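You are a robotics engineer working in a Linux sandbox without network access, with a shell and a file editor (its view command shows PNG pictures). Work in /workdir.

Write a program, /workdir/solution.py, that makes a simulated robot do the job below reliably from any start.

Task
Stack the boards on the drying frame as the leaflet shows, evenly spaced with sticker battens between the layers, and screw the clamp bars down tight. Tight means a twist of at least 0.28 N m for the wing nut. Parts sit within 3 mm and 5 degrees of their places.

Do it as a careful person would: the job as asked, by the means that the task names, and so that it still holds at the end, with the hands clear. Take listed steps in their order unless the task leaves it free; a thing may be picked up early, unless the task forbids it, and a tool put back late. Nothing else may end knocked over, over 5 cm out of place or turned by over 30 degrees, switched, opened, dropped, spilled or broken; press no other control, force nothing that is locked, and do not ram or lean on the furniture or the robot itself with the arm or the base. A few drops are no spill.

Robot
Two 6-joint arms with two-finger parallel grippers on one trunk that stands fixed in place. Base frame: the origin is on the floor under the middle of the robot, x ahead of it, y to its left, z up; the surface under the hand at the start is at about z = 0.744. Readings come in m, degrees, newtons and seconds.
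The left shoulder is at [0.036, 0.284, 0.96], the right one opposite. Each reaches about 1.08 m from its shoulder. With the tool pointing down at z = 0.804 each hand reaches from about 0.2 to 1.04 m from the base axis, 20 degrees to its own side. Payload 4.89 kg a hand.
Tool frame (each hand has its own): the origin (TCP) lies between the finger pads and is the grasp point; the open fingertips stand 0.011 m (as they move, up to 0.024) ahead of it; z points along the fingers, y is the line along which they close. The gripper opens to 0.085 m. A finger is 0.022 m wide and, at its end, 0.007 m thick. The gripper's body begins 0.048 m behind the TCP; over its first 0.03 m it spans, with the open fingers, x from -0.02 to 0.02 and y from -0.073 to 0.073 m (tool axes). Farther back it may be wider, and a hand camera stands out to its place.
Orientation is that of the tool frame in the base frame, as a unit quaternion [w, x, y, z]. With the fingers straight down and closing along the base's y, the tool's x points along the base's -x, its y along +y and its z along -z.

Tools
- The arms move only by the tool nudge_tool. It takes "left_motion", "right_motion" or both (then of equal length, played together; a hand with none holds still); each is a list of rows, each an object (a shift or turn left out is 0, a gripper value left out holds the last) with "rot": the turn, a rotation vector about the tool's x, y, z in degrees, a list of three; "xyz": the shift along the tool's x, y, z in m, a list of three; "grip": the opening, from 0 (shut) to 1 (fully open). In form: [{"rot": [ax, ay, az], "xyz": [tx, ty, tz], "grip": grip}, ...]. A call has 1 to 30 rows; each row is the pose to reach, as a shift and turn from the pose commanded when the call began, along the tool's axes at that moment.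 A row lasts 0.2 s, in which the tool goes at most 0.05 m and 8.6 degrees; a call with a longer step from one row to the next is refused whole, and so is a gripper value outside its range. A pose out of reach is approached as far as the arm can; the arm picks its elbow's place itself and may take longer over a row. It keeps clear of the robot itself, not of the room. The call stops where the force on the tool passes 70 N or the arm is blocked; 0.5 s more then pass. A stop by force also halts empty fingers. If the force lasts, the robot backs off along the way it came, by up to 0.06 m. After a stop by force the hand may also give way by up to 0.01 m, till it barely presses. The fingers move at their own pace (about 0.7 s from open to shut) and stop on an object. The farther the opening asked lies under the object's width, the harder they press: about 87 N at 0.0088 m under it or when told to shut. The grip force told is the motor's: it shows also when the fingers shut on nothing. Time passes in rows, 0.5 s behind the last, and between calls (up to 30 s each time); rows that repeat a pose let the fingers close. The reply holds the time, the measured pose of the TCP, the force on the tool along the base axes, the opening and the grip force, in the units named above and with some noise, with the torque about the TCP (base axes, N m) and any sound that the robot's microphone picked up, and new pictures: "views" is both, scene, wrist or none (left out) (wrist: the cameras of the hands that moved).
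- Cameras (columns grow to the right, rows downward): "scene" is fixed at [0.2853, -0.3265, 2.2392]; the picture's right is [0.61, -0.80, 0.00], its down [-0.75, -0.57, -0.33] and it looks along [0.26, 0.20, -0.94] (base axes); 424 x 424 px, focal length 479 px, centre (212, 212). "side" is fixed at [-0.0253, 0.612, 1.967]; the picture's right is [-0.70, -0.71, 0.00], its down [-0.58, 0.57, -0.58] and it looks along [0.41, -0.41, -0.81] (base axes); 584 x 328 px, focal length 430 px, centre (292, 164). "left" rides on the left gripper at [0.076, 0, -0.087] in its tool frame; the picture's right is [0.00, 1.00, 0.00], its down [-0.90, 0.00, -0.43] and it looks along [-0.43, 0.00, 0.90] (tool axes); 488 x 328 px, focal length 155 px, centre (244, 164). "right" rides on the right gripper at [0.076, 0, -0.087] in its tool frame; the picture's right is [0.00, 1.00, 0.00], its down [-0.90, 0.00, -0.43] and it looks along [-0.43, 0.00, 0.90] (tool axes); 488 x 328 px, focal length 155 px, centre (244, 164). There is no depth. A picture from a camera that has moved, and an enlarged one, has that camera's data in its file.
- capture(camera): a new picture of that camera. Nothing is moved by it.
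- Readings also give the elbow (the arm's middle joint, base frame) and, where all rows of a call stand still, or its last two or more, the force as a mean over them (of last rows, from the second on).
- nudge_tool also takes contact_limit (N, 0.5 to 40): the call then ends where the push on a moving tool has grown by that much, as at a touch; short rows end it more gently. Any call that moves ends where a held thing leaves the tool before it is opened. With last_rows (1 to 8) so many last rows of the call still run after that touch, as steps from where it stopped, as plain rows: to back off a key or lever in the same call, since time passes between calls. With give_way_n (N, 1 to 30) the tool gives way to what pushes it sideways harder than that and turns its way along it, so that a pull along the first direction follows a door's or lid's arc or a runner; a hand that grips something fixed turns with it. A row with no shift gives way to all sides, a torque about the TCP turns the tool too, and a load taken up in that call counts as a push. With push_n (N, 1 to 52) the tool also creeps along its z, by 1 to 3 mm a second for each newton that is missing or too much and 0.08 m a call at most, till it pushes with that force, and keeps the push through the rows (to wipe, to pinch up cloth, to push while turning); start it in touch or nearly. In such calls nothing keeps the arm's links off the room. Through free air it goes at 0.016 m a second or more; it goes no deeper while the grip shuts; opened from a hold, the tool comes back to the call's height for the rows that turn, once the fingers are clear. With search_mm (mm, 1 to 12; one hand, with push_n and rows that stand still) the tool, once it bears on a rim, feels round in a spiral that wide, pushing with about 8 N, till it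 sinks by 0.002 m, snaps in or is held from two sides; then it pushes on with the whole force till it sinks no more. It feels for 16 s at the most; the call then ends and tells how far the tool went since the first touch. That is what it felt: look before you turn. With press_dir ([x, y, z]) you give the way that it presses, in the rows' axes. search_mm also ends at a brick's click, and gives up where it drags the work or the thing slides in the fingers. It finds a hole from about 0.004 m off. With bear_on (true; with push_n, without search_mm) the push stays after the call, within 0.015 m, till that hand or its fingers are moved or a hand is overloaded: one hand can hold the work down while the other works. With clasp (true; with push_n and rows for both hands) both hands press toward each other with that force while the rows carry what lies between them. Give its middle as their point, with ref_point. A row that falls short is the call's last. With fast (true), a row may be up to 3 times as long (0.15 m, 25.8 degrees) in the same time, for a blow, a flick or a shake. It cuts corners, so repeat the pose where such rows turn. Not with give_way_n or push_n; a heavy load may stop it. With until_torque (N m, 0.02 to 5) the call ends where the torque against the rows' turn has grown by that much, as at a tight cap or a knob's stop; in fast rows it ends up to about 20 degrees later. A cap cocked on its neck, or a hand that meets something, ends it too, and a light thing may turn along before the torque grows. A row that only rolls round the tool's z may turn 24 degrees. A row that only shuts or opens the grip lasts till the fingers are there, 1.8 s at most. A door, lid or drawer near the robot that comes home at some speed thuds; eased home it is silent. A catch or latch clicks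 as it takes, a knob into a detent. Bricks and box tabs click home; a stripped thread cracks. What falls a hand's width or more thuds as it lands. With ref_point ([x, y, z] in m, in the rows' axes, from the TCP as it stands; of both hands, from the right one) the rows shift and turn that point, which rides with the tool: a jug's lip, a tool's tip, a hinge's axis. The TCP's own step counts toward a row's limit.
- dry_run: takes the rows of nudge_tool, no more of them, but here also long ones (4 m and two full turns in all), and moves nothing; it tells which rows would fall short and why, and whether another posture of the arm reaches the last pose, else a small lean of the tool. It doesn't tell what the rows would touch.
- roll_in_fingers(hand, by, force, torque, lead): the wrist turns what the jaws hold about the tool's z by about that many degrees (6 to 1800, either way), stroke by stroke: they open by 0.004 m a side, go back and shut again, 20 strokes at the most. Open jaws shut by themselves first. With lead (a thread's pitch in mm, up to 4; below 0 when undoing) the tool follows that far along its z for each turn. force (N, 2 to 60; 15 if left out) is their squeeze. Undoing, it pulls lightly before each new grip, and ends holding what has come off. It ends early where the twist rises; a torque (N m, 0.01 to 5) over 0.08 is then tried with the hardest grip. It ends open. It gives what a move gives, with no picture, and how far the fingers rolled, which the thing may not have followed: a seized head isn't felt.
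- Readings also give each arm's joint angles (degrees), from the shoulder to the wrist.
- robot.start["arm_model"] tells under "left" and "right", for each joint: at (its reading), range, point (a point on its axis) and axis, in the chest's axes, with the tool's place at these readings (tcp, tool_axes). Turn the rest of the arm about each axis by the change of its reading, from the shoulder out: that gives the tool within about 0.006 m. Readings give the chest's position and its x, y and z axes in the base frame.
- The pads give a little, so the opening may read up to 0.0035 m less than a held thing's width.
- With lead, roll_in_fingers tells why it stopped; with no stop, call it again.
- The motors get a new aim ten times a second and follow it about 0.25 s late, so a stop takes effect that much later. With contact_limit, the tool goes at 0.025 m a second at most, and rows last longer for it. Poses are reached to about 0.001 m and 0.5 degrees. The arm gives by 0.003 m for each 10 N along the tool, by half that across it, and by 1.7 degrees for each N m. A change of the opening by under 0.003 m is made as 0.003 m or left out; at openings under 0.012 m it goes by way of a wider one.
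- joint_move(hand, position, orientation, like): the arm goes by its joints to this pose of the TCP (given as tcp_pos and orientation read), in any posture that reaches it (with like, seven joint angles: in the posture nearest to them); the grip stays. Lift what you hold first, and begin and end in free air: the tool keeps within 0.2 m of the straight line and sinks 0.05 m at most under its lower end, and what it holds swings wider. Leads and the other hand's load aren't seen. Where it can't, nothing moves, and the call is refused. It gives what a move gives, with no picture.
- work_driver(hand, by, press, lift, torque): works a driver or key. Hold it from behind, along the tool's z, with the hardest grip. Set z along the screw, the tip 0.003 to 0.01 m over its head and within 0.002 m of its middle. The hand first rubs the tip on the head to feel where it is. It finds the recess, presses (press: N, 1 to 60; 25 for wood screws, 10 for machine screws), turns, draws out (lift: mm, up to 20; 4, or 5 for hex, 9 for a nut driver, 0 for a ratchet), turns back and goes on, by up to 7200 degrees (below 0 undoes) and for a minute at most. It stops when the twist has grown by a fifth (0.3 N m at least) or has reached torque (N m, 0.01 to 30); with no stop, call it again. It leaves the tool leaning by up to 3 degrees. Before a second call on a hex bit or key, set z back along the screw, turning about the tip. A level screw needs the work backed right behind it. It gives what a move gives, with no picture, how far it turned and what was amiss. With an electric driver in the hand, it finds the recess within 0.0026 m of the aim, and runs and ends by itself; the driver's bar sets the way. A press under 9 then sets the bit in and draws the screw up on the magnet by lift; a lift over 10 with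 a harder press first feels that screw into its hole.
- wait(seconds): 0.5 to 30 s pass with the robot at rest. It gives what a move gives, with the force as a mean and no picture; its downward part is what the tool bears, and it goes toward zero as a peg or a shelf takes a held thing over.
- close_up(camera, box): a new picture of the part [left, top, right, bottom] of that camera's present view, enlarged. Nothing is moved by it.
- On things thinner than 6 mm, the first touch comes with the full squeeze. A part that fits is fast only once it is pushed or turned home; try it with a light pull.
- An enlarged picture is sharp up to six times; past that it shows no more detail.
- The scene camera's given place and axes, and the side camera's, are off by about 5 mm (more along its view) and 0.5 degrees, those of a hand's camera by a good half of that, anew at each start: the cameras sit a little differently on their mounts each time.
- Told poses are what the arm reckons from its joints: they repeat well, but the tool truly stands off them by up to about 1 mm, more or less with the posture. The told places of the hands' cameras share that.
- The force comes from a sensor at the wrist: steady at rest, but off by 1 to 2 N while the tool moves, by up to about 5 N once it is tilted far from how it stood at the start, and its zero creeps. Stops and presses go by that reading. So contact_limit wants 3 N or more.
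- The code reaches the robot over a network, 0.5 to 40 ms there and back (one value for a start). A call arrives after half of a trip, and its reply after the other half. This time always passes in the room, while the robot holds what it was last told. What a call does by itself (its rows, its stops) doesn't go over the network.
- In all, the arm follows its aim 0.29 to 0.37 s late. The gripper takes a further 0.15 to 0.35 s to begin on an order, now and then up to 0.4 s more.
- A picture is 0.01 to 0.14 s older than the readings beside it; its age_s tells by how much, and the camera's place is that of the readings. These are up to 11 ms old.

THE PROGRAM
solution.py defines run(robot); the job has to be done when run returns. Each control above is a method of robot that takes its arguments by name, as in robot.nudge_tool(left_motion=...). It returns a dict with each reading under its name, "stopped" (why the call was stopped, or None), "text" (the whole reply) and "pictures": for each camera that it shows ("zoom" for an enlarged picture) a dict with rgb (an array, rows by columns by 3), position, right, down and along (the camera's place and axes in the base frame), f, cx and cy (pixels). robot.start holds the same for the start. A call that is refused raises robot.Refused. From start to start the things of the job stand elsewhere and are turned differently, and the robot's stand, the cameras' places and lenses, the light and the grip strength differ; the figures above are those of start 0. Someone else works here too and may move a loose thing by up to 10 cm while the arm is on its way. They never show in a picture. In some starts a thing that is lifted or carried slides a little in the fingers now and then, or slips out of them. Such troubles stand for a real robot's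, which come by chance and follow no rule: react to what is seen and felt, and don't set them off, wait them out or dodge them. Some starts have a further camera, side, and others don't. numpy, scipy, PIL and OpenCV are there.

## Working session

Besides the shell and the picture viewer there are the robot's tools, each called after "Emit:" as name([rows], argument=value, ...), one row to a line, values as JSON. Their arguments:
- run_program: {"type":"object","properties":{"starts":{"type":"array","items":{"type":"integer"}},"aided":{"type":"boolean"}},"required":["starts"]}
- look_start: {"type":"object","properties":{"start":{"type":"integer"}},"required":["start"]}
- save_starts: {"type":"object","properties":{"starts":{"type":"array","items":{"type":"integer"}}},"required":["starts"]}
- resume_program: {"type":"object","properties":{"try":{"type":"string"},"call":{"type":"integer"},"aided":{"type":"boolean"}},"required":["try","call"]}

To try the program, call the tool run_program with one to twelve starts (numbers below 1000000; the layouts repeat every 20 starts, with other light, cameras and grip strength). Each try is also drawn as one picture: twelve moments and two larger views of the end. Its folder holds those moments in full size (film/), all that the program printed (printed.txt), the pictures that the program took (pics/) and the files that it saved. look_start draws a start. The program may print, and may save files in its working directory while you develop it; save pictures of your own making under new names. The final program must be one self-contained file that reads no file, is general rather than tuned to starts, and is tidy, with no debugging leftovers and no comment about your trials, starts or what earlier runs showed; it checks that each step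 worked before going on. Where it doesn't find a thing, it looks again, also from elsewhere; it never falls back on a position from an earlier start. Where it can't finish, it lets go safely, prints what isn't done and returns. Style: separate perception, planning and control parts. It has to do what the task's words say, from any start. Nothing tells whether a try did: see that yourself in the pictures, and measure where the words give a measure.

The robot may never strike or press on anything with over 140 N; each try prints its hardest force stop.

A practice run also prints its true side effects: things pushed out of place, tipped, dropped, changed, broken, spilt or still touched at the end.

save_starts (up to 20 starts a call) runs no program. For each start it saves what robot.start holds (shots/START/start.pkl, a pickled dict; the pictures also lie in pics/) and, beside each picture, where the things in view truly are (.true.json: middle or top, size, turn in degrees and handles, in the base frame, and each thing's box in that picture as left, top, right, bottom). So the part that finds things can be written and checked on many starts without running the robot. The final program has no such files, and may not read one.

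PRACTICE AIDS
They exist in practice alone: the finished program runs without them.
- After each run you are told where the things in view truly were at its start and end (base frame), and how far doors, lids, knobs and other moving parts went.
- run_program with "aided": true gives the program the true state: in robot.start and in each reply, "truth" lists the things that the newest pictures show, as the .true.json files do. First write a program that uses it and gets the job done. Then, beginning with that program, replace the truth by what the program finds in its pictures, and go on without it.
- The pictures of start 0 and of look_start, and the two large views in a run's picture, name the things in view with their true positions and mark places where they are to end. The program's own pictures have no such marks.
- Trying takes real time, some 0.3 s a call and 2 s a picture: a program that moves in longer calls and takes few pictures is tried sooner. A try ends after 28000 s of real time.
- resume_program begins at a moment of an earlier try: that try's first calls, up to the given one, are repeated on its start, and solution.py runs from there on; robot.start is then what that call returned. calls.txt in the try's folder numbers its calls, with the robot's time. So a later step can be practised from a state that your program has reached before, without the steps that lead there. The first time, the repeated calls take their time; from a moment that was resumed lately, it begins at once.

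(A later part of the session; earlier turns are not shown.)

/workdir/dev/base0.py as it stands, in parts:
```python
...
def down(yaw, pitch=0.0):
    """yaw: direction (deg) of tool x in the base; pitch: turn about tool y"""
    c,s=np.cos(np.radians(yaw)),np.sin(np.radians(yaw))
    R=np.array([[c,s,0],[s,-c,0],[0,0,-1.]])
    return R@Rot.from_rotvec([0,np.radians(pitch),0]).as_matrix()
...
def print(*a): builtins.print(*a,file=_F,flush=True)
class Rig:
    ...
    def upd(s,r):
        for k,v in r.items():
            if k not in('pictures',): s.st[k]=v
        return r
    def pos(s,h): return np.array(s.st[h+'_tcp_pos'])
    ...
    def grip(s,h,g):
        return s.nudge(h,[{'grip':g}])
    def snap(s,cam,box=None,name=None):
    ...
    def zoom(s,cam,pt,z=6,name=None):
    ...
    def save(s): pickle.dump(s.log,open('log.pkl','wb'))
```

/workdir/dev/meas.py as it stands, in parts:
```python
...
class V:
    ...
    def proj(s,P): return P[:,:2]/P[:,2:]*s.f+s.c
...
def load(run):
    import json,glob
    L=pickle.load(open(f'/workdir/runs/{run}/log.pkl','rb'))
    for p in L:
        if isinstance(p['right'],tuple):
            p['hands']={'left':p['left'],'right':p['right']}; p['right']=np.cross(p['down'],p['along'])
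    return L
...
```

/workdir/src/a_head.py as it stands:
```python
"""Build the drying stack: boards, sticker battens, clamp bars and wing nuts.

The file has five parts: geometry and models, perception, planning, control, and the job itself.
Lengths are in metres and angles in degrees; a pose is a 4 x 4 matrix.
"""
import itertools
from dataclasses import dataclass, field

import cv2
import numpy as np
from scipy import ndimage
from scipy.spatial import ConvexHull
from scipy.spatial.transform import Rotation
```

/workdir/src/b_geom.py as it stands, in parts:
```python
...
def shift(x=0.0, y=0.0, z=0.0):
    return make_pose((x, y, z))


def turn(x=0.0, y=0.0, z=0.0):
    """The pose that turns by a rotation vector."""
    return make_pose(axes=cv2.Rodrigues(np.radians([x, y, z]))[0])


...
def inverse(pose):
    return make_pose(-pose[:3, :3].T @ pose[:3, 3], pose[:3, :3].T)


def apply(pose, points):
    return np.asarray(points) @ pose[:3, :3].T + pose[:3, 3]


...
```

View /workdir/tmp/a.png

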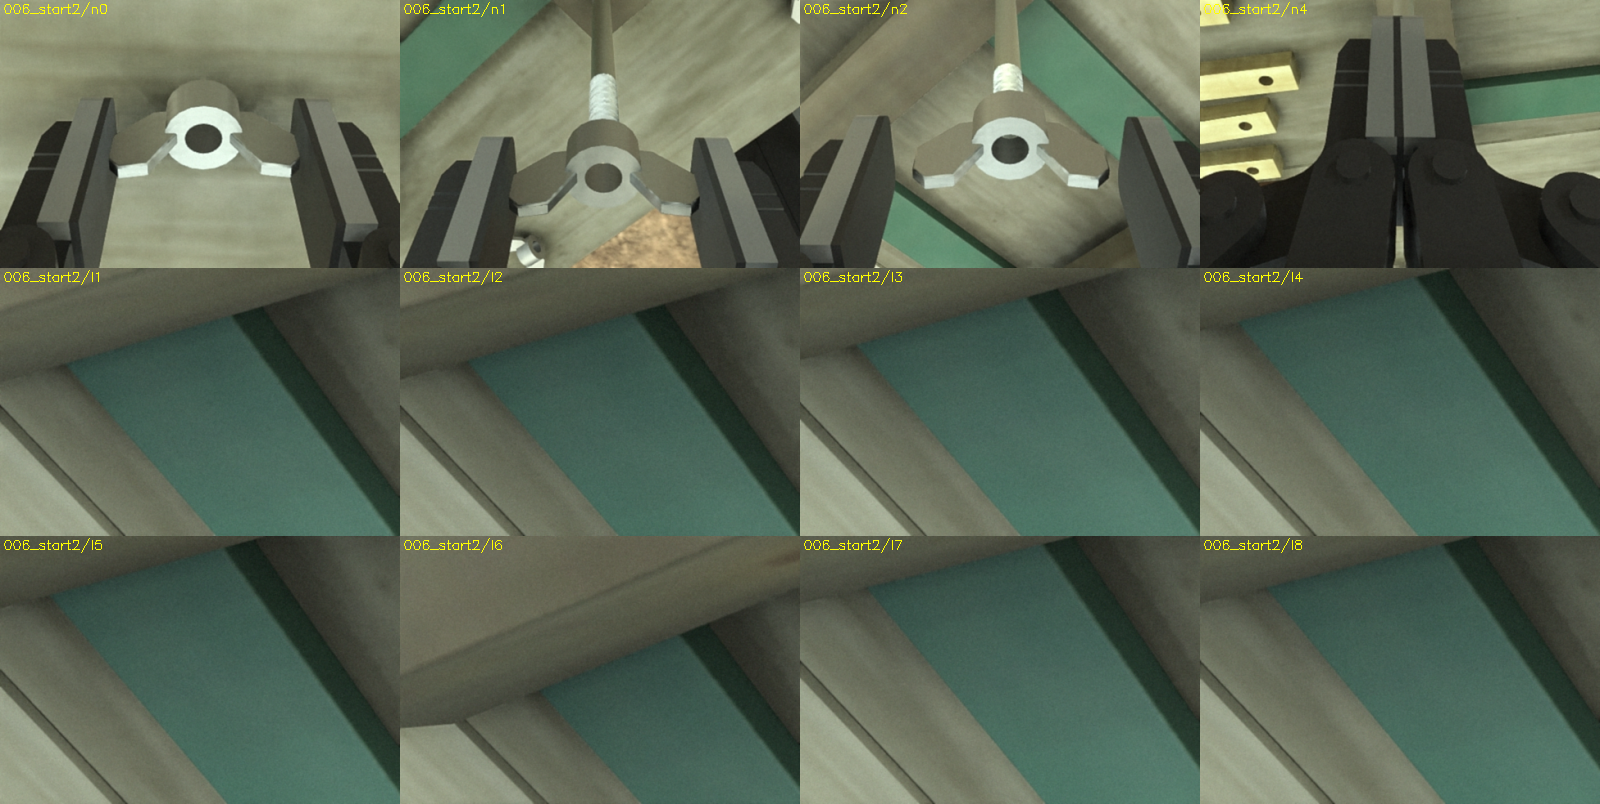

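```bash
cd /workdir/dev; cat > base1.py <<'E'
def extra(r):
    return [l for l in r['text'].split('\n') if not l.startswith(('left_','right_','chest','clock')) and 'joints allow' not in l]
class Rig2(Rig):
    def __init__(s,robot):
        super().__init__(robot); s.aim={h:(s.pos(h),s.R(h)) for h in('left','right')}
    def err(s,h):
        p,R=s.aim[h]; return np.round((s.pos(h)-p)*1000,1), np.round(np.degrees(Rot.from_matrix(s.R(h)@R.T).as_rotvec()),2)
    def nudge(s,h,rows,**k):
        r=super().nudge(h,rows,**k); p,R=s.aim[h]; l=rows[-1]
        if r['stopped'] and 'measured one' in r['stopped'] or 'out of reach' in r['text']: s.aim[h]=(s.pos(h),s.R(h))
        elif r['stopped']:
            d=R@np.array(l.get('xyz',[0,0,0.])); d=d/max(1e-9,np.linalg.norm(d)); s.aim[h]=(p+d*(d@(s.pos(h)-p)),R)
        else:
            p=p+R@np.array(l.get('xyz',[0,0,0.])); R2=R@Rot.from_rotvec(np.radians(l.get('rot',[0,0,0.]))).as_matrix()
            if 'push_n' in k: p=p+R[:,2]*(R[:,2]@(s.pos(h)-p))
            s.aim[h]=(p,R2)
        return r
    def move(s,h,p=None,R=None,grip=None,step=0.04,astep=8,hold=1,**k):
        for it in range(5):
            p0,R0=s.aim[h]
            if p is None: p=p0
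            if R is None: R=R0
            d=R0.T@(np.array(p)-p0); rv=np.degrees(Rot.from_matrix(R0.T@R).as_rotvec())
            n=max(1,int(np.ceil(max(np.linalg.norm(d)/step,np.linalg.norm(rv)/astep))))
            m=min(n,30-hold)
            rows=[{'xyz':list(d*i/n),'rot':list(rv*i/n)} for i in range(1,m+1)]
            if grip is not None: rows[0]['grip']=grip
            rows+= [dict(rows[-1]) for _ in range(hold)]
            r=s.nudge(h,rows,**k)
            if m==n or r['stopped']: return r
    def sh(s,h,r,tag):
        print(tag,'t',s.st.get('clock'),'z',s.pos(h)[2],'err',*s.err(h),'F',s.st[h+'_contact_force'],'T',s.st[h+'_wrist_torque'],'gap',s.st[h+'_finger_gap'],s.st[h+'_gripper_force'],'j7',s.st[h+'_joint angles'][6],extra(r) or '')
E
cat > e5.py <<'E'
def run(robot):
    g=Rig2(robot); h='right'; zt=0.7393
    g.cam[h]=np.array([0.076,0,-0.087])+np.c_[[0,1,0],[-0.9026,0,-0.4305],[-0.4305,0,0.9026]]@[-0.00157,-0.00535,0.01236]
    def sh(r,tag): g.sh(h,r,tag)
    def waits():
        for w in(0.5,1,2,4): sh(g.upd(robot.wait(seconds=w)),'  wait')
    rod=np.array([0.5598,-0.1312,0.8993])
    g.move('left',[0.40,0.6,1.1],down(180))
    A=np.array([0.4515,-0.0181,zt]); R=down(181.5)
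    sh(g.move(h,A+[0,0,0.2],R,grip=0.62),'m'); waits()
    sh(g.move(h,A+[0,0,0.06],R),'m'); waits()
    sh(g.move(h,A+[0,0,0.0302],R,step=0.01),'at nut'); waits()
    sh(g.grip(h,0.036/0.085),'grip')
    g.move(h,A+[0,0,0.22],R)
    R=down(270+45); g.move(h,A+[0,0,0.22],down(250))
    sh(g.move(h,rod+[0,0,0.05],R,hold=2),'over')
    for ut in(0.2,0.1):
      for sp in(8,15,22.5):
        j=g.st[h+'_joint angles'][6]
        sh(g.nudge(h,[{'rot':[0,0,sp*i]} for i in range(1,int(180/sp)+1)],until_torque=ut),f'air {sp} {ut}')
        d=g.st[h+'_joint angles'][6]-j
        sh(g.nudge(h,[{'rot':[0,0,-d*i/9]} for i in range(1,10)]),'  back')
    sh(g.move(h,rod+[0,0,0.0352],R,hold=5),'over')
    sh(g.move(h,rod+[0,0,0.022],R,step=0.001,contact_limit=4),'touch')
    for k in range(7):
        sh(g.nudge(h,[{'rot':[0,0,15*i]} for i in range(1,13)],push_n=4,until_torque=0.25),'turn180')
        sh(g.grip(h,0.62),'  open'); g.zoom(h,rod,4,f'n{k}')
        sh(g.nudge(h,[{'rot':[0,0,-22.5*i]} for i in range(1,9)]),'  back')
        sh(g.grip(h,0.036/0.085),'  grip')
    g.save()
E
cat base0.py base1.py e5.py > ../solution.py
```

```text
(no output)
```

Emit:
run_program(starts=[2])

```text
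start 2: the program ran to its end; ended at 143 s after 69 calls; force stops 0; side effects: dr nut is still touched; picture: runs/007_start2/film.png
truly, at the start (base frame, m): drying frame middle [0.667, -0.024, 0.819], turned -91.0 degrees; dark board middle [0.476, 0.349, 0.749], turned -95.0 degrees; dark board middle [0.779, 0.31, 0.749], turned -91.0 degrees; dark board middle [0.458, -0.443, 0.749], turned -93.0 degrees; sticker batten middle [0.603, -0.374, 0.747], turned 86.0 degrees; sticker batten middle [0.675, -0.35, 0.747], turned -92.0 degrees; orange board middle [0.554, 0.375, 0.749], turned 92.0 degrees; orange board middle [0.696, 0.301, 0.749], turned -95.0 degrees; orange board middle [0.931, 0.332, 0.749], turned -93.0 degrees; sticker batten middle [0.724, -0.38, 0.747], turned -89.0 degrees; sticker batten middle [0.772, -0.393, 0.747], turned -92.0 degrees; pale board middle [0.624, 0.295, 0.749], turned -90.0 degrees; pale board middle [0.843, 0.277, 0.749], turned -89.0 degrees; pale board middle [0.53, -0.409, 0.749], turned -87.0 degrees; clamp bar middle [0.824, -0.39, 0.751], turned -92.0 degrees; clamp bar middle [0.881, -0.351, 0.751], turned -91.0 degrees
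truly, at the end (base frame, m): drying frame middle [0.667, -0.024, 0.819], turned -91.0 degrees; dark board middle [0.476, 0.349, 0.749], turned -95.0 degrees; dark board middle [0.779, 0.31, 0.749], turned -91.0 degrees; dark board middle [0.458, -0.443, 0.749], turned -93.0 degrees; sticker batten middle [0.603, -0.374, 0.747], turned 86.0 degrees; sticker batten middle [0.675, -0.35, 0.747], turned -92.0 degrees; orange board middle [0.554, 0.375, 0.749], turned 92.0 degrees; orange board middle [0.696, 0.301, 0.749], turned -95.0 degrees; orange board middle [0.931, 0.332, 0.749], turned -93.0 degrees; sticker batten middle [0.724, -0.38, 0.747], turned -89.0 degrees; sticker batten middle [0.772, -0.393, 0.747], turned -92.0 degrees; pale board middle [0.624, 0.295, 0.749], turned -90.0 degrees; pale board middle [0.843, 0.277, 0.749], turned -89.0 degrees; pale board middle [0.53, -0.409, 0.749], turned -87.0 degrees; clamp bar middle [0.824, -0.39, 0.751], turned -92.0 degrees; clamp bar middle [0.881, -0.351, 0.751], turned -91.0 degrees
```

```bash
cd /workdir; sed -e "s/(right hand)//; s/; the commanded pose.*//" runs/007_start2/out.txt | sed -e 's/  */ /g' | cut -c1-200
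```

```text
m t 5.2 z 0.9389 err [-0.3 0.2 -0.4] [-0.23 0.11 -0.01] F [-0.4, -0.7, 0.3] T [0.11, -0.07, 0.0] gap 0.0531 0.1 j7 30.6 
 wait t 6.2 z 0.9391 err [-0.1 0. -0.2] [-0.23 0.11 -0.01] F [0.1, -0.9, 0.4] T [0.13, 0.0, 0.01] gap 0.0531 0.1 j7 30.5 
 wait t 7.7 z 0.9391 err [-0.1 0. -0.2] [-0.23 0.11 -0.01] F [0.0, -0.7, 0.4] T [0.1, -0.02, 0.0] gap 0.0531 0.0 j7 30.5 
 wait t 10.2 z 0.9391 err [-0.1 0. -0.2] [-0.23 0.11 -0.01] F [0.1, -0.6, 0.5] T [0.07, -0.02, 0.01] gap 0.0531 0.0 j7 30.5 
 wait t 14.8 z 0.9391 err [-0.1 0. -0.2] [-0.23 0.11 -0.01] F [0.1, -0.7, 0.2] T [0.09, 0.01, 0.01] gap 0.0531 0.0 j7 30.5 
m t 16.4 z 0.799 err [-0.3 -0.2 -0.3] [-0.23 0.11 -0.01] F [-0.1, 0.1, 0.4] T [-0.01, 0.0, 0.01] gap 0.0531 0.0 j7 30.5 
 wait t 17.4 z 0.7993 err [-0.3 -0.2 0. ] [-0.23 0.11 -0.01] F [-0.2, 0.0, 0.7] T [0.01, -0.04, 0.02] gap 0.0531 0.0 j7 30.5 
 wait t 18.9 z 0.7992 err [-0.3 -0.2 -0.1] [-0.23 0.11 -0.01] F [-0.1, 0.0, 0.7] T [0.01, -0.01, 0.02] gap 0.0531 0.2 j7 30.5 
 wait t 21.4 z 0.7992 err [-0.3 -0.2 -0.1] [-0.23 0.11 -0.01] F [-0.1, -0.2, 0.5] T [0.04, -0.03, 0.01] gap 0.0531 0.0 j7 30.5 
 wait t 25.9 z 0.7992 err [-0.3 -0.2 -0.1] [-0.23 0.11 -0.01] F [-0.3, -0.2, 0.5] T [0.04, -0.06, 0.01] gap 0.0531 0.1 j7 30.5 
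at nut t 27.3 z 0.7701 err [0.1 0.4 0.6] [-0.23 0.11 -0.01] F [-0.2, -0.2, 0.6] T [0.02, -0.03, 0.01] gap 0.0531 0.0 j7 30.5 
 wait t 28.3 z 0.7702 err [0.1 0.3 0.7] [-0.23 0.11 -0.01] F [-0.3, 0.0, 0.5] T [0.0, -0.04, 0.02] gap 0.0531 0.0 j7 30.5 
 wait t 29.8 z 0.7702 err [0.1 0.3 0.7] [-0.23 0.11 -0.01] F [-0.7, 0.1, 0.4] T [-0.02, -0.1, 0.01] gap 0.0531 0.0 j7 30.5 
 wait t 32.3 z 0.7702 err [0.1 0.3 0.7] [-0.23 0.11 -0.01] F [-0.5, -0.1, 0.7] T [0.01, -0.06, 0.01] gap 0.0531 0.1 j7 30.5 
 wait t 36.8 z 0.7702 err [0.1 0.3 0.7] [-0.23 0.11 -0.01] F [-0.3, 0.2, 0.6] T [-0.03, -0.04, 0.01] gap 0.0531 0.2 j7 30.5 
grip t 38.2 z 0.7693 err [-0.1 0. -0.2] [-0.23 0.11 -0.01] F [-0.2, -0.3, 0.9] T [0.04, -0.02, 0.01] gap 0.042 44.4 j7 30.5 
over t 45.5 z 0.9491 err [-0.5 -0. -0.2] [ 0. 0. -0.03] F [-0.3, 0.2, 0.0] T [-0.04, -0.03, 0.0] gap 0.042 44.3 j7 -118.4 
air 8 0.2 t 50.5 z 0.949 err [ 0. 0.1 -0.3] [-0.17 0.19 -0.22] F [-0.3, -0.2, -0.3] T [0.02, -0.05, 0.0] gap 0.042 44.2 j7 57.8 
 back t 52.9 z 0.9492 err [-0.2 0.2 -0.1] [ 0. 0. -0.33] F [0.2, -0.1, 0.4] T [0.02, 0.03, 0.0] gap 0.042 44.7 j7 -118.3 
air 15 0.2 t 55.9 z 0.9494 err [-0.3 0.2 0.1] [-0.21 0.09 0.13] F [-0.4, -0.4, -0.3] T [0.06, -0.07, -0.02] gap 0.042 45.2 j7 61.4 
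 back t 58.3 z 0.9493 err [-0.4 0.3 0. ] [0.04 0.11 0.07] F [-0.4, -0.1, -0.1] T [0.02, -0.05, 0.0] gap 0.042 44.4 j7 -118.3 
air 22.5 0.2 t 60.5 z 0.9489 err [-0.5 0.2 -0.4] [0.26 0.02 0.07] F [-0.2, 0.0, -0.2] T [-0.01, -0.03, -0.01] gap 0.042 44.6 j7 61.5 
 back t 62.9 z 0.9493 err [-0.3 0.2 0. ] [-0.06 0.15 0.02] F [-0.8, -0.1, -0.4] T [0.02, -0.13, 0.01] gap 0.042 44.8 j7 -118.1 
air 8 0.1 t 67.9 z 0.949 err [-0.7 0.3 -0.3] [-0.04 -0.11 0.08] F [-0.8, 0.2, -0.1] T [-0.04, -0.11, 0.01] gap 0.042 44.7 j7 57.9 
 back t 70.3 z 0.9492 err [-0.1 -0.3 -0.1] [-0.06 0.15 -0.09] F [-0.6, -0.2, 0.2] T [0.03, -0.1, 0.0] gap 0.042 44.3 j7 -118.0 
air 15 0.1 t 73.3 z 0.9496 err [-0.4 -0.2 0.3] [0. 0. 0.17] F [-0.6, -0.5, 0.3] T [0.07, -0.08, 0.0] gap 0.042 44.8 j7 61.7 
 back t 75.8 z 0.9492 err [-0.3 -0.1 -0.1] [-0.06 0.15 -0.2 ] F [-0.2, -0.3, -0.1] T [0.04, -0.04, -0.01] gap 0.042 44.5 j7 -117.6 
air 22.5 0.1 t 78.5 z 0.9492 err [-0.6 -0.1 -0.1] [-0.04 -0.11 0.21] F [-0.8, -0.6, 0.2] T [0.08, -0.14, 0.0] gap 0.042 44.7 j7 62.1 
 back t 80.9 z 0.9496 err [-0.8 0.2 0.3] [ 0.11 -0.04 -0.15] F [-0.6, -0.5, 0.1] T [0.07, -0.09, 0.0] gap 0.042 45.2 j7 -117.3 
over t 82.7 z 0.9341 err [-0.2 0.4 -0.4] [0.04 0.11 0.08] F [-0.7, 0.0, 0.5] T [-0.01, -0.1, 0.0] gap 0.042 44.9 j7 -118.5 
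touch t 85.3 z 0.9276 err [-0.4 0.3 0. ] [0.04 0.11 0.08] F [-0.6, -0.2, 1.0] T [0.0, -0.12, 0.0] gap 0.042 44.8 j7 -118.5 ["stopped in row 10 : the force on the tool changed by as much as was asked
turn180 t 88.3 z 0.9275 err [ 0.3 -0.2 0. ] [-0.41 -0.08 -0.18] F [-0.9, -2.1, 2.4] T [-0.07, -0.16, -0.01] gap 0.042 44.6 j7 61.9 
 open t 89.5 z 0.9263 err [-0.2 0.3 -1.2] [ 0.15 0.06 -0.18] F [-0.8, -0.3, 0.4] T [0.04, -0.12, 0.01] gap 0.0525 0.0 j7 61.8 
 back t 91.7 z 0.9259 err [-0.3 -0.2 -1.6] [0.09 0.21 0.23] F [-0.3, -0.1, 0.0] T [0.01, -0.05, -0.01] gap 0.0525 0.5 j7 -118.7 
 grip t 93.1 z 0.9262 err [-0.1 0. -1.3] [0.19 0.17 0.23] F [-0.4, 0.3, 0.1] T [-0.02, -0.1, 0.0] gap 0.042 43.7 j7 -118.7 
turn180 t 96.1 z 0.9258 err [ 0.2 -0.5 0. ] [-0.19 -0.17 -0.03] F [2.2, -3.2, 3.6] T [0.02, -0.07, 0.05] gap 0.042 44.8 j7 61.6 
 open t 97.8 z 0.9258 err [ 0.2 -0.5 0. ] [-0.19 -0.17 -0.18] F [-0.6, -0.2, 0.4] T [0.03, -0.09, 0.0] gap 0.0525 0.2 j7 61.8 
 back t 100.0 z 0.9242 err [ 0.2 0.4 -1.6] [ 0.04 0.11 -0.03] F [-0.8, -0.3, -0.2] T [0.04, -0.12, 0.0] gap 0.0525 0.2 j7 -118.4 
 grip t 101.4 z 0.9245 err [-0.1 0.1 -1.3] [ 0.04 0.11 -0.03] F [-0.7, -0.7, 0.3] T [0.05, -0.09, 0.0] gap 0.042 43.9 j7 -118.4 
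turn180 t 104.4 z 0.924 err [ 0.5 -0.7 0. ] [-0.09 -0.21 -0.03] F [1.1, -3.6, 4.7] T [0.03, -0.05, 0.04] gap 0.042 44.9 j7 61.6 
 open t 106.0 z 0.924 err [ 0.5 -0.8 0. ] [-0.09 -0.21 -0.13] F [-0.9, -0.3, 0.3] T [0.04, -0.13, 0.0] gap 0.0525 0.1 j7 61.7 
 back t 108.3 z 0.9228 err [-0.4 0.5 -1.2] [0.04 0.11 0.44] F [-1.1, -0.3, 0.3] T [0.05, -0.15, 0.0] gap 0.0525 0.1 j7 -118.7 
 grip t 109.7 z 0.9228 err [-0.3 0.2 -1.2] [ 0.04 0.11 -0.13] F [-0.9, -0.6, 0.1] T [0.08, -0.15, 0.0] gap 0.042 44.3 j7 -118.3 
turn180 t 112.7 z 0.9222 err [ 0.6 -0.7 0. ] [-0.19 -0.17 -0.18] F [1.3, -3.3, 5.4] T [0.02, -0.03, 0.04] gap 0.042 44.2 j7 61.8 
 open t 114.3 z 0.9222 err [ 0.5 -0.7 0. ] [-0.19 -0.17 -0.28] F [-0.4, -0.1, 0.7] T [0.0, -0.06, 0.0] gap 0.0525 0.0 j7 61.9 
 back t 116.5 z 0.9208 err [-0.6 0.3 -1.4] [ 0.04 0.11 -0.03] F [-0.3, -0.6, 0.5] T [0.09, -0.05, 0.0] gap 0.0525 0.0 j7 -118.4 
 grip t 118.0 z 0.921 err [-0.5 0.4 -1.2] [ 0.04 0.11 -0.03] F [-0.3, -0.6, 0.4] T [0.09, -0.08, 0.0] gap 0.042 44.7 j7 -118.4 
turn180 t 121.0 z 0.9203 err [ 0.6 -0.8 0. ] [-0.09 -0.21 0.08] F [0.9, -3.7, 2.5] T [0.04, -0.06, 0.05] gap 0.042 44.1 j7 61.5 
 open t 122.6 z 0.9204 err [ 0.6 -0.8 0.1] [-0.09 -0.21 0.08] F [-0.7, -0.3, 0.4] T [0.03, -0.09, 0.0] gap 0.0525 0.5 j7 61.4 
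 back t 124.8 z 0.9188 err [-0.3 0.1 -1.5] [ 0.04 0.11 -0.03] F [-0.8, -0.5, 0.6] T [0.05, -0.11, 0.0] gap 0.0525 0.4 j7 -118.3 
 grip t 126.2 z 0.919 err [-0.5 0.2 -1.3] [ 0.04 0.11 -0.03] F [-0.9, -0.5, 0.5] T [0.06, -0.13, 0.0] gap 0.0417 44.3 j7 -118.3 
turn180 t 129.2 z 0.9185 err [ 0.5 -0.7 0. ] [-0.04 -0.11 -0.28] F [1.9, -3.2, 2.5] T [0.01, -0.03, 0.04] gap 0.0417 43.9 j7 61.8 
 open t 130.9 z 0.9185 err [ 0.5 -0.8 0. ] [-0.04 -0.11 -0.54] F [-0.3, -0.2, 0.2] T [0.02, -0.06, 0.0] gap 0.0531 0.1 j7 62.0 
 back t 133.1 z 0.9169 err [-0.5 0.4 -1.6] [0.26 0.02 0.08] F [-0.7, -0.1, 0.5] T [0.02, -0.11, 0.0] gap 0.0531 0.1 j7 -118.5 
 grip t 134.3 z 0.9171 err [-0.4 0.4 -1.4] [0.15 0.06 0.08] F [-0.2, -0.3, 0.2] T [0.03, -0.06, 0.02] gap 0.0417 44.1 j7 -118.6 
turn180 t 137.3 z 0.9166 err [ 0.7 -0.8 0. ] [-0.15 -0.06 -0.13] F [2.1, -2.7, 2.7] T [0.04, -0.04, 0.04] gap 0.0417 44.0 j7 61.8 
 open t 138.9 z 0.9166 err [ 0.7 -0.9 0. ] [-0.26 -0.02 -0.18] F [-0.6, 0.1, 0.8] T [-0.01, -0.1, 0.0] gap 0.0531 0.2 j7 61.7 
 back t 141.2 z 0.9152 err [-0.2 0.4 -1.4] [0.24 0.27 0.44] F [-0.5, -0.4, 0.6] T [0.07, -0.07, 0.0] gap 0.0531 0.0 j7 -118.8 
 grip t 142.7 z 0.9154 err [-0.4 0.3 -1.2] [ 0.04 0.11 -0.13] F [-0.3, -0.3, 0.7] T [0.02, 0.02, 0.01] gap 0.0417 43.7 j7 -118.3 
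```

Emit:
save_starts(starts=[20,21,22,23,24,25,26,27,28,29,30,31,32,33,34,35,36,37,38,39])

```text
shots/20: start.pkl, pics/000_scene.true.json, pics/000_right.true.json, pics/000_left.true.json, pics/000_side.true.json
shots/21: start.pkl, pics/000_scene.true.json, pics/000_right.true.json, pics/000_left.true.json, pics/000_side.true.json
shots/22: start.pkl, pics/000_scene.true.json, pics/000_right.true.json, pics/000_left.true.json, pics/000_side.true.json
shots/23: start.pkl, pics/000_scene.true.json, pics/000_right.true.json, pics/000_left.true.json, pics/000_side.true.json
shots/24: start.pkl, pics/000_scene.true.json, pics/000_right.true.json, pics/000_left.true.json, pics/000_side.true.json
shots/25: start.pkl, pics/000_scene.true.json, pics/000_right.true.json, pics/000_left.true.json, pics/000_side.true.json
shots/26: start.pkl, pics/000_scene.true.json, pics/000_right.true.json, pics/000_left.true.json, pics/000_side.true.json
shots/27: start.pkl, pics/000_scene.true.json, pics/000_right.true.json, pics/000_left.true.json, pics/000_side.true.json
shots/28: start.pkl, pics/000_scene.true.json, pics/000_right.true.json, pics/000_left.true.json, pics/000_side.true.json
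shots/29: start.pkl, pics/000_scene.true.json, pics/000_right.true.json, pics/000_left.true.json, pics/000_side.true.json
shots/30: start.pkl, pics/000_scene.true.json, pics/000_right.true.json, pics/000_left.true.json, pics/000_side.true.json
shots/31: start.pkl, pics/000_scene.true.json, pics/000_right.true.json, pics/000_left.true.json, pics/000_side.true.json
shots/32: start.pkl, pics/000_scene.true.json, pics/000_right.true.json, pics/000_left.true.json, pics/000_side.true.json
shots/33: start.pkl, pics/000_scene.true.json, pics/000_right.true.json, pics/000_left.true.json, pics/000_side.true.json
shots/34: start.pkl, pics/000_scene.true.json, pics/000_right.true.json, pics/000_left.true.json, pics/000_side.true.json
shots/35: start.pkl, pics/000_scene.true.json, pics/000_right.true.json, pics/000_left.true.json, pics/000_side.true.json
shots/36: start.pkl, pics/000_scene.true.json, pics/000_right.true.json, pics/000_left.true.json, pics/000_side.true.json
shots/37: start.pkl, pics/000_scene.true.json, pics/000_right.true.json, pics/000_left.true.json, pics/000_side.true.json
shots/38: start.pkl, pics/000_scene.true.json, pics/000_right.true.json, pics/000_left.true.json, pics/000_side.true.json
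shots/39: start.pkl, pics/000_scene.true.json, pics/000_right.true.json, pics/000_left.true.json, pics/000_side.true.json
```

Emit:
save_starts(starts=[40,41,42,43,44,45,46,47,48,49,50,51,52,53,54,55,56,57,58,59])

```text
shots/40: start.pkl, pics/000_scene.true.json, pics/000_right.true.json, pics/000_left.true.json, pics/000_side.true.json
shots/41: start.pkl, pics/000_scene.true.json, pics/000_right.true.json, pics/000_left.true.json, pics/000_side.true.json
shots/42: start.pkl, pics/000_scene.true.json, pics/000_right.true.json, pics/000_left.true.json, pics/000_side.true.json
shots/43: start.pkl, pics/000_scene.true.json, pics/000_right.true.json, pics/000_left.true.json, pics/000_side.true.json
shots/44: start.pkl, pics/000_scene.true.json, pics/000_right.true.json, pics/000_left.true.json, pics/000_side.true.json
shots/45: start.pkl, pics/000_scene.true.json, pics/000_right.true.json, pics/000_left.true.json, pics/000_side.true.json
shots/46: start.pkl, pics/000_scene.true.json, pics/000_right.true.json, pics/000_left.true.json, pics/000_side.true.json
shots/47: start.pkl, pics/000_scene.true.json, pics/000_right.true.json, pics/000_left.true.json, pics/000_side.true.json
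shots/48: start.pkl, pics/000_scene.true.json, pics/000_right.true.json, pics/000_left.true.json, pics/000_side.true.json
shots/49: start.pkl, pics/000_scene.true.json, pics/000_right.true.json, pics/000_left.true.json, pics/000_side.true.json
shots/50: start.pkl, pics/000_scene.true.json, pics/000_right.true.json, pics/000_left.true.json, pics/000_side.true.json
shots/51: start.pkl, pics/000_scene.true.json, pics/000_right.true.json, pics/000_left.true.json, pics/000_side.true.json
shots/52: start.pkl, pics/000_scene.true.json, pics/000_right.true.json, pics/000_left.true.json, pics/000_side.true.json
shots/53: start.pkl, pics/000_scene.true.json, pics/000_right.true.json, pics/000_left.true.json, pics/000_side.true.json
shots/54: start.pkl, pics/000_scene.true.json, pics/000_right.true.json, pics/000_left.true.json, pics/000_side.true.json
shots/55: start.pkl, pics/000_scene.true.json, pics/000_right.true.json, pics/000_left.true.json, pics/000_side.true.json
shots/56: start.pkl, pics/000_scene.true.json, pics/000_right.true.json, pics/000_left.true.json, pics/000_side.true.json
shots/57: start.pkl, pics/000_scene.true.json, pics/000_right.true.json, pics/000_left.true.json, pics/000_side.true.json
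shots/58: start.pkl, pics/000_scene.true.json, pics/000_right.true.json, pics/000_left.true.json, pics/000_side.true.json
shots/59: start.pkl, pics/000_scene.true.json, pics/000_right.true.json, pics/000_left.true.json, pics/000_side.true.json
```

```bash
cd /workdir/dev; cat > col.py <<'E'
from meas import *
import json,glob
rows={}
thumbs=[]
for s in range(60):
    d=pickle.load(open(f'/workdir/shots/{s}/start.pkl','rb'))
    for cam in('scene',):
        v=V(d['pictures'][cam]); T=json.load(open(f'/workdir/shots/{s}/pics/000_{cam}.true.json'))['things']
        fr=T[0]; zt=fr['foot_top_z'][0]
        xs,ys=np.meshgrid(np.arange(-0.3,0.3,0.002)+fr['centre'][0],np.arange(-0.6,0.6,0.002)+fr['centre'][1])
        uv=v.proj(apply(inverse(v.T),np.c_[xs.ravel(),ys.ravel(),np.full(xs.size,zt+0.018)])).astype(np.float32).reshape(*xs.shape,2)
        o=cv2.remap(v.rgb,uv[...,0],uv[...,1],cv2.INTER_LINEAR).astype(np.float32)
        lg=np.log(o+8); med=np.median(lg[o.sum(2)>0],0); f=lg-med
        F=np.dstack([f[...,0]-f[...,2],f[...,0]-f[...,1],f[...,0]])
        tim=np.clip(np.maximum(F[...,0]/0.3,F[...,2]/0.4),0,1)
        masks=[]
        for t in T[1:]:
            q=apply(inverse(shift(*t['centre'])@turn(z=t['yaw'])),np.c_[xs.ravel(),ys.ravel(),xs.ravel()*0]).reshape(*xs.shape,3)
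            masks.append(((abs(q[...,0])<t['size'][0]/2)&(abs(q[...,1])<t['size'][1]/2),(abs(q[...,0])<0.09)&(abs(q[...,1])<t['size'][1]/2-0.008)))
        M=np.any([m[0] for m in masks],0).astype(np.float32)
        c=cv2.matchTemplate(np.pad(tim,14),M,cv2.TM_CCOEFF); j,i=np.unravel_index(c.argmax(),c.shape)
        F2=np.roll(F,(14-j,14-i),(0,1))
        per={}
        for t,m in zip(T[1:],masks):
            if m[1].sum()>100:
                px=F2[m[1]]
                if px[:,2].std()<0.09 and px[:,0].std()<0.07 and np.median(px[:,0])>0.03: per.setdefault(t['name'],[]).append(np.median(px,0))
        for k,x in per.items(): rows.setdefault(k,[]).append(np.median(x,0))
        g=F[200:400,80:220]; gg=g[g[...,1]<np.percentile(g[...,1],6)]; rows.setdefault('green',[]).append(np.median(gg,0))
        rows.setdefault('table',[]).append(np.exp(med)-8)
        thumbs.append(cv2.resize(o.astype(np.uint8).transpose(1,0,2)[::-1,::-1],(300,150),interpolation=cv2.INTER_AREA))
for k,x in rows.items():
    print(k,len(x)); print(np.round(np.percentile(x,[0,5,50,95,100],axis=0).T,2))
cv2.imwrite('/workdir/tmp/a.png',np.vstack([np.hstack(thumbs[20+i*5:25+i*5]) for i in range(8)])[:,:,::-1])
E
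python3 col.py; ls /workdir/shots/*/pics/000_side.png | wc -l
```

```text
dark board 56
[[ 0.24  0.26  0.36  0.49  0.57]
 [ 0.17  0.18  0.22  0.28  0.34]
 [-0.19 -0.1   0.02  0.19  0.24]]
orange board 55
[[0.27 0.3  0.38 0.53 0.59]
 [0.11 0.12 0.17 0.24 0.26]
 [0.34 0.38 0.52 0.63 0.66]]
sticker batten 44
[[ 0.03  0.04  0.07  0.13  0.14]
 [-0.11 -0.06 -0.01  0.04  0.04]
 [ 0.24  0.26  0.48  0.62  0.67]]
pale board 55
[[ 0.03  0.04  0.07  0.13  0.17]
 [-0.09 -0.06 -0.01  0.03  0.05]
 [ 0.37  0.39  0.52  0.66  0.7 ]]
clamp bar 36
[[ 0.22  0.26  0.35  0.52  0.54]
 [ 0.13  0.17  0.22  0.28  0.34]
 [-0.21 -0.19  0.02  0.12  0.12]]
green 60
[[-0.69 -0.62 -0.32 -0.24 -0.23]
 [-0.45 -0.41 -0.33 -0.26 -0.23]
 [-0.77 -0.63 -0.47  0.15  0.19]]
table 60
[[ 87.   104.9  119.5  151.25 163.  ]
 [ 80.    95.7  108.5  143.15 152.  ]
 [ 72.    83.95 101.5  128.2  137.  ]]
60
```

View /workdir/tmp/a.png

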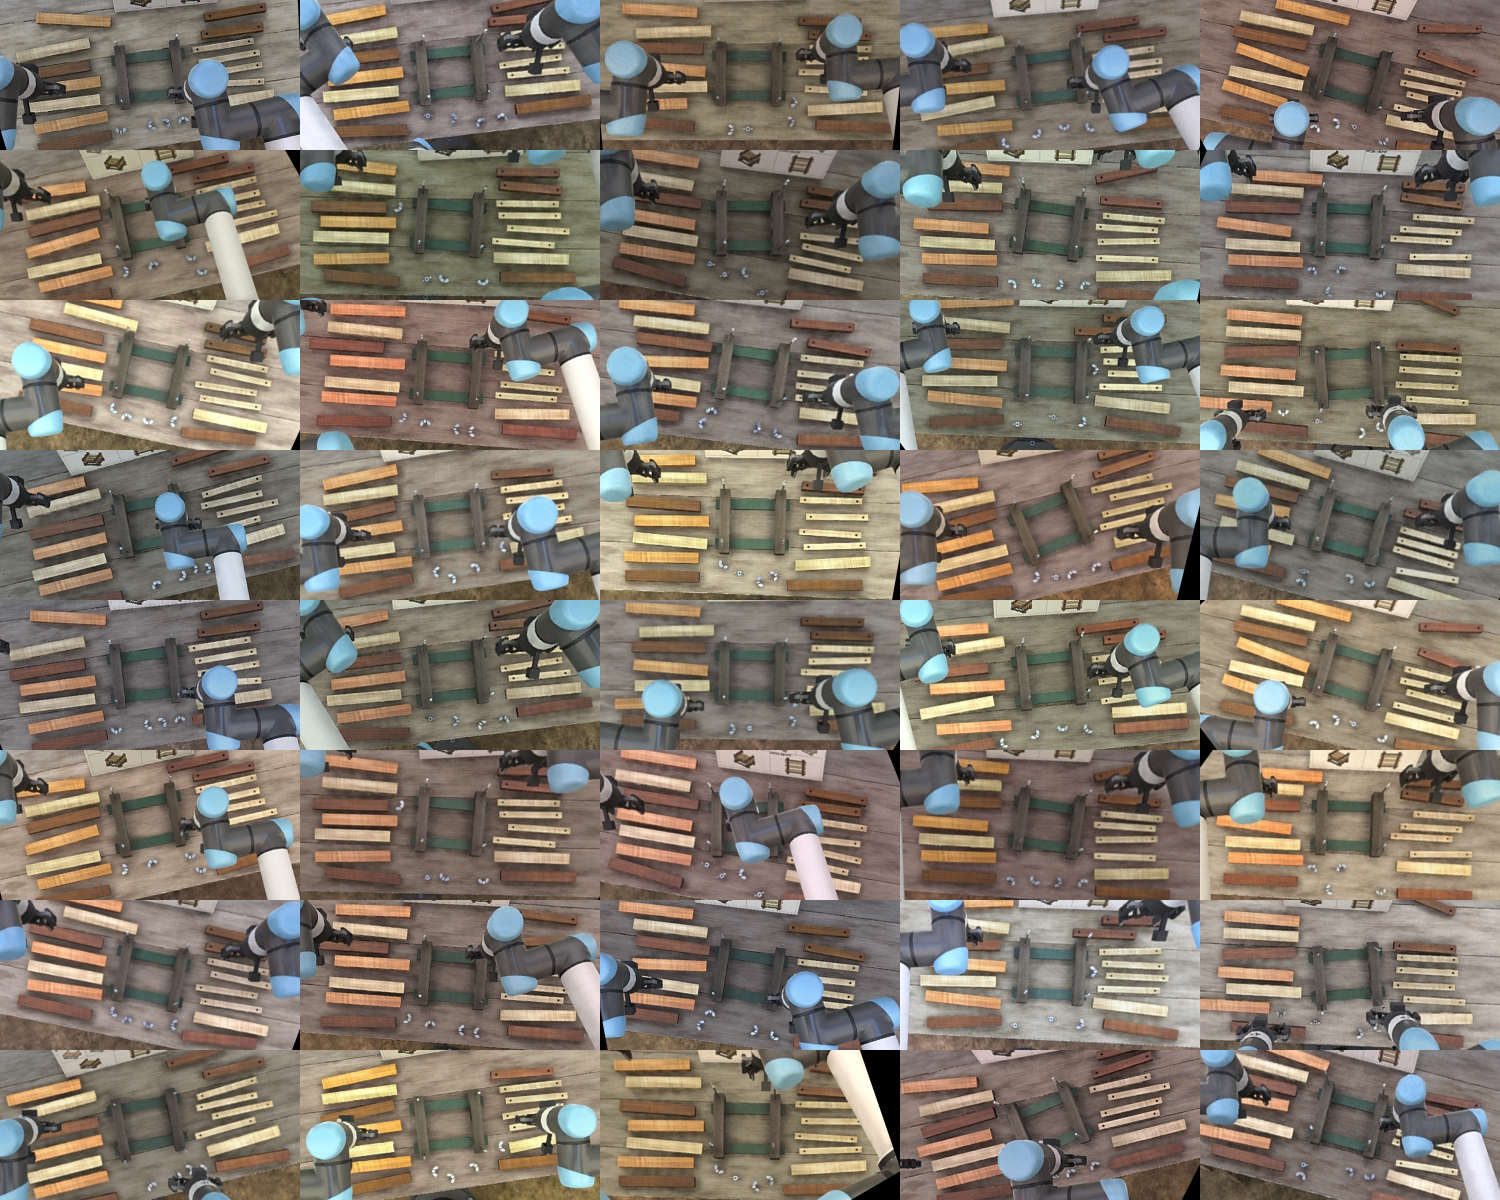

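```bash
cd /workdir/dev; cat > e6.py <<'E'
def run(robot):
    g=Rig(robot); t0=time.time()
    T=robot.start['truth']
    fr=[t for t in T if t['name']=='drying frame'][0]
    zt=fr['foot_top_z'][0]; c=np.array(fr['centre'][:2]+[zt])
    pickle.dump(T,open('truth.pkl','wb'))
    park={'left':[0.30,0.80,1.15],'right':[0.30,-0.80,1.15]}
    for h in park: g.move(h,park[h],down(180))
    g.snap('scene',[0,0,424,424],name='scene')
    for i,b in enumerate([[0,0,230,230],[194,0,424,230],[0,194,230,424],[194,194,424,424]]): g.snap('scene',b,name=f'scene{i}')
    g.zoom('scene',c+[-0.2,0,0],3,'scene_nuts')
    g.zoom('scene',c+[0.38,0,0.1],2.2,'scene_leaf')
    for h,sg in (('left',1),('right',-1)):
        g.move(h,c+[0,sg*0.33,0.42],down(180)); g.snap(h,[0,0,488,328],name=f'{h}_overz'); g.snap(h,[94,0,394,202],name=f'{h}_over2')
        for k,nm in enumerate(['dark board','pale board'] if h=='left' else ['sticker batten','clamp bar']):
            t=min([t for t in T if t['name']==nm and sg*t['centre'][1]>0],key=lambda t:abs(t['centre'][0]-0.65))
            yaw=(t['yaw']%180)+(180 if h=='left' else 0); R=down(yaw)
            g.move(h,np.array(t['centre'])+[0,0,0.24]-R[:,0]*0.02,R); g.snap(h,[94,0,394,202],name=f'{h}_hover{k}')
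        g.move(h,c+[-0.17,sg*0.08,0.26],down(180)); g.snap(h,[94,0,394,202],name=f'{h}_nuts')
        for k,(yaw,pitch,H) in enumerate([(180,0,0.33),(180,-20,0.27),(180+sg*85,20,0.27),(180+sg*85,-15,0.3),(180,0,0.24),(180-sg*85,0,0.3)]):
            R=down(yaw,pitch)
            p=c+[0,0,0.06]-R[:,2]*(H-0.06)-R[:,0]*0.02
            g.move(h,p,R,hold=2); g.snap(h,[94,0,394,202],name=f'{h}_z{k}')
        g.move(h,c+[0,sg*0.2,0.35],down(180))
        if h=='left': g.move(h,park[h],down(180))
    g.save()
E
cat base0.py e6.py > ../solution.py
```

```text
(no output)
```

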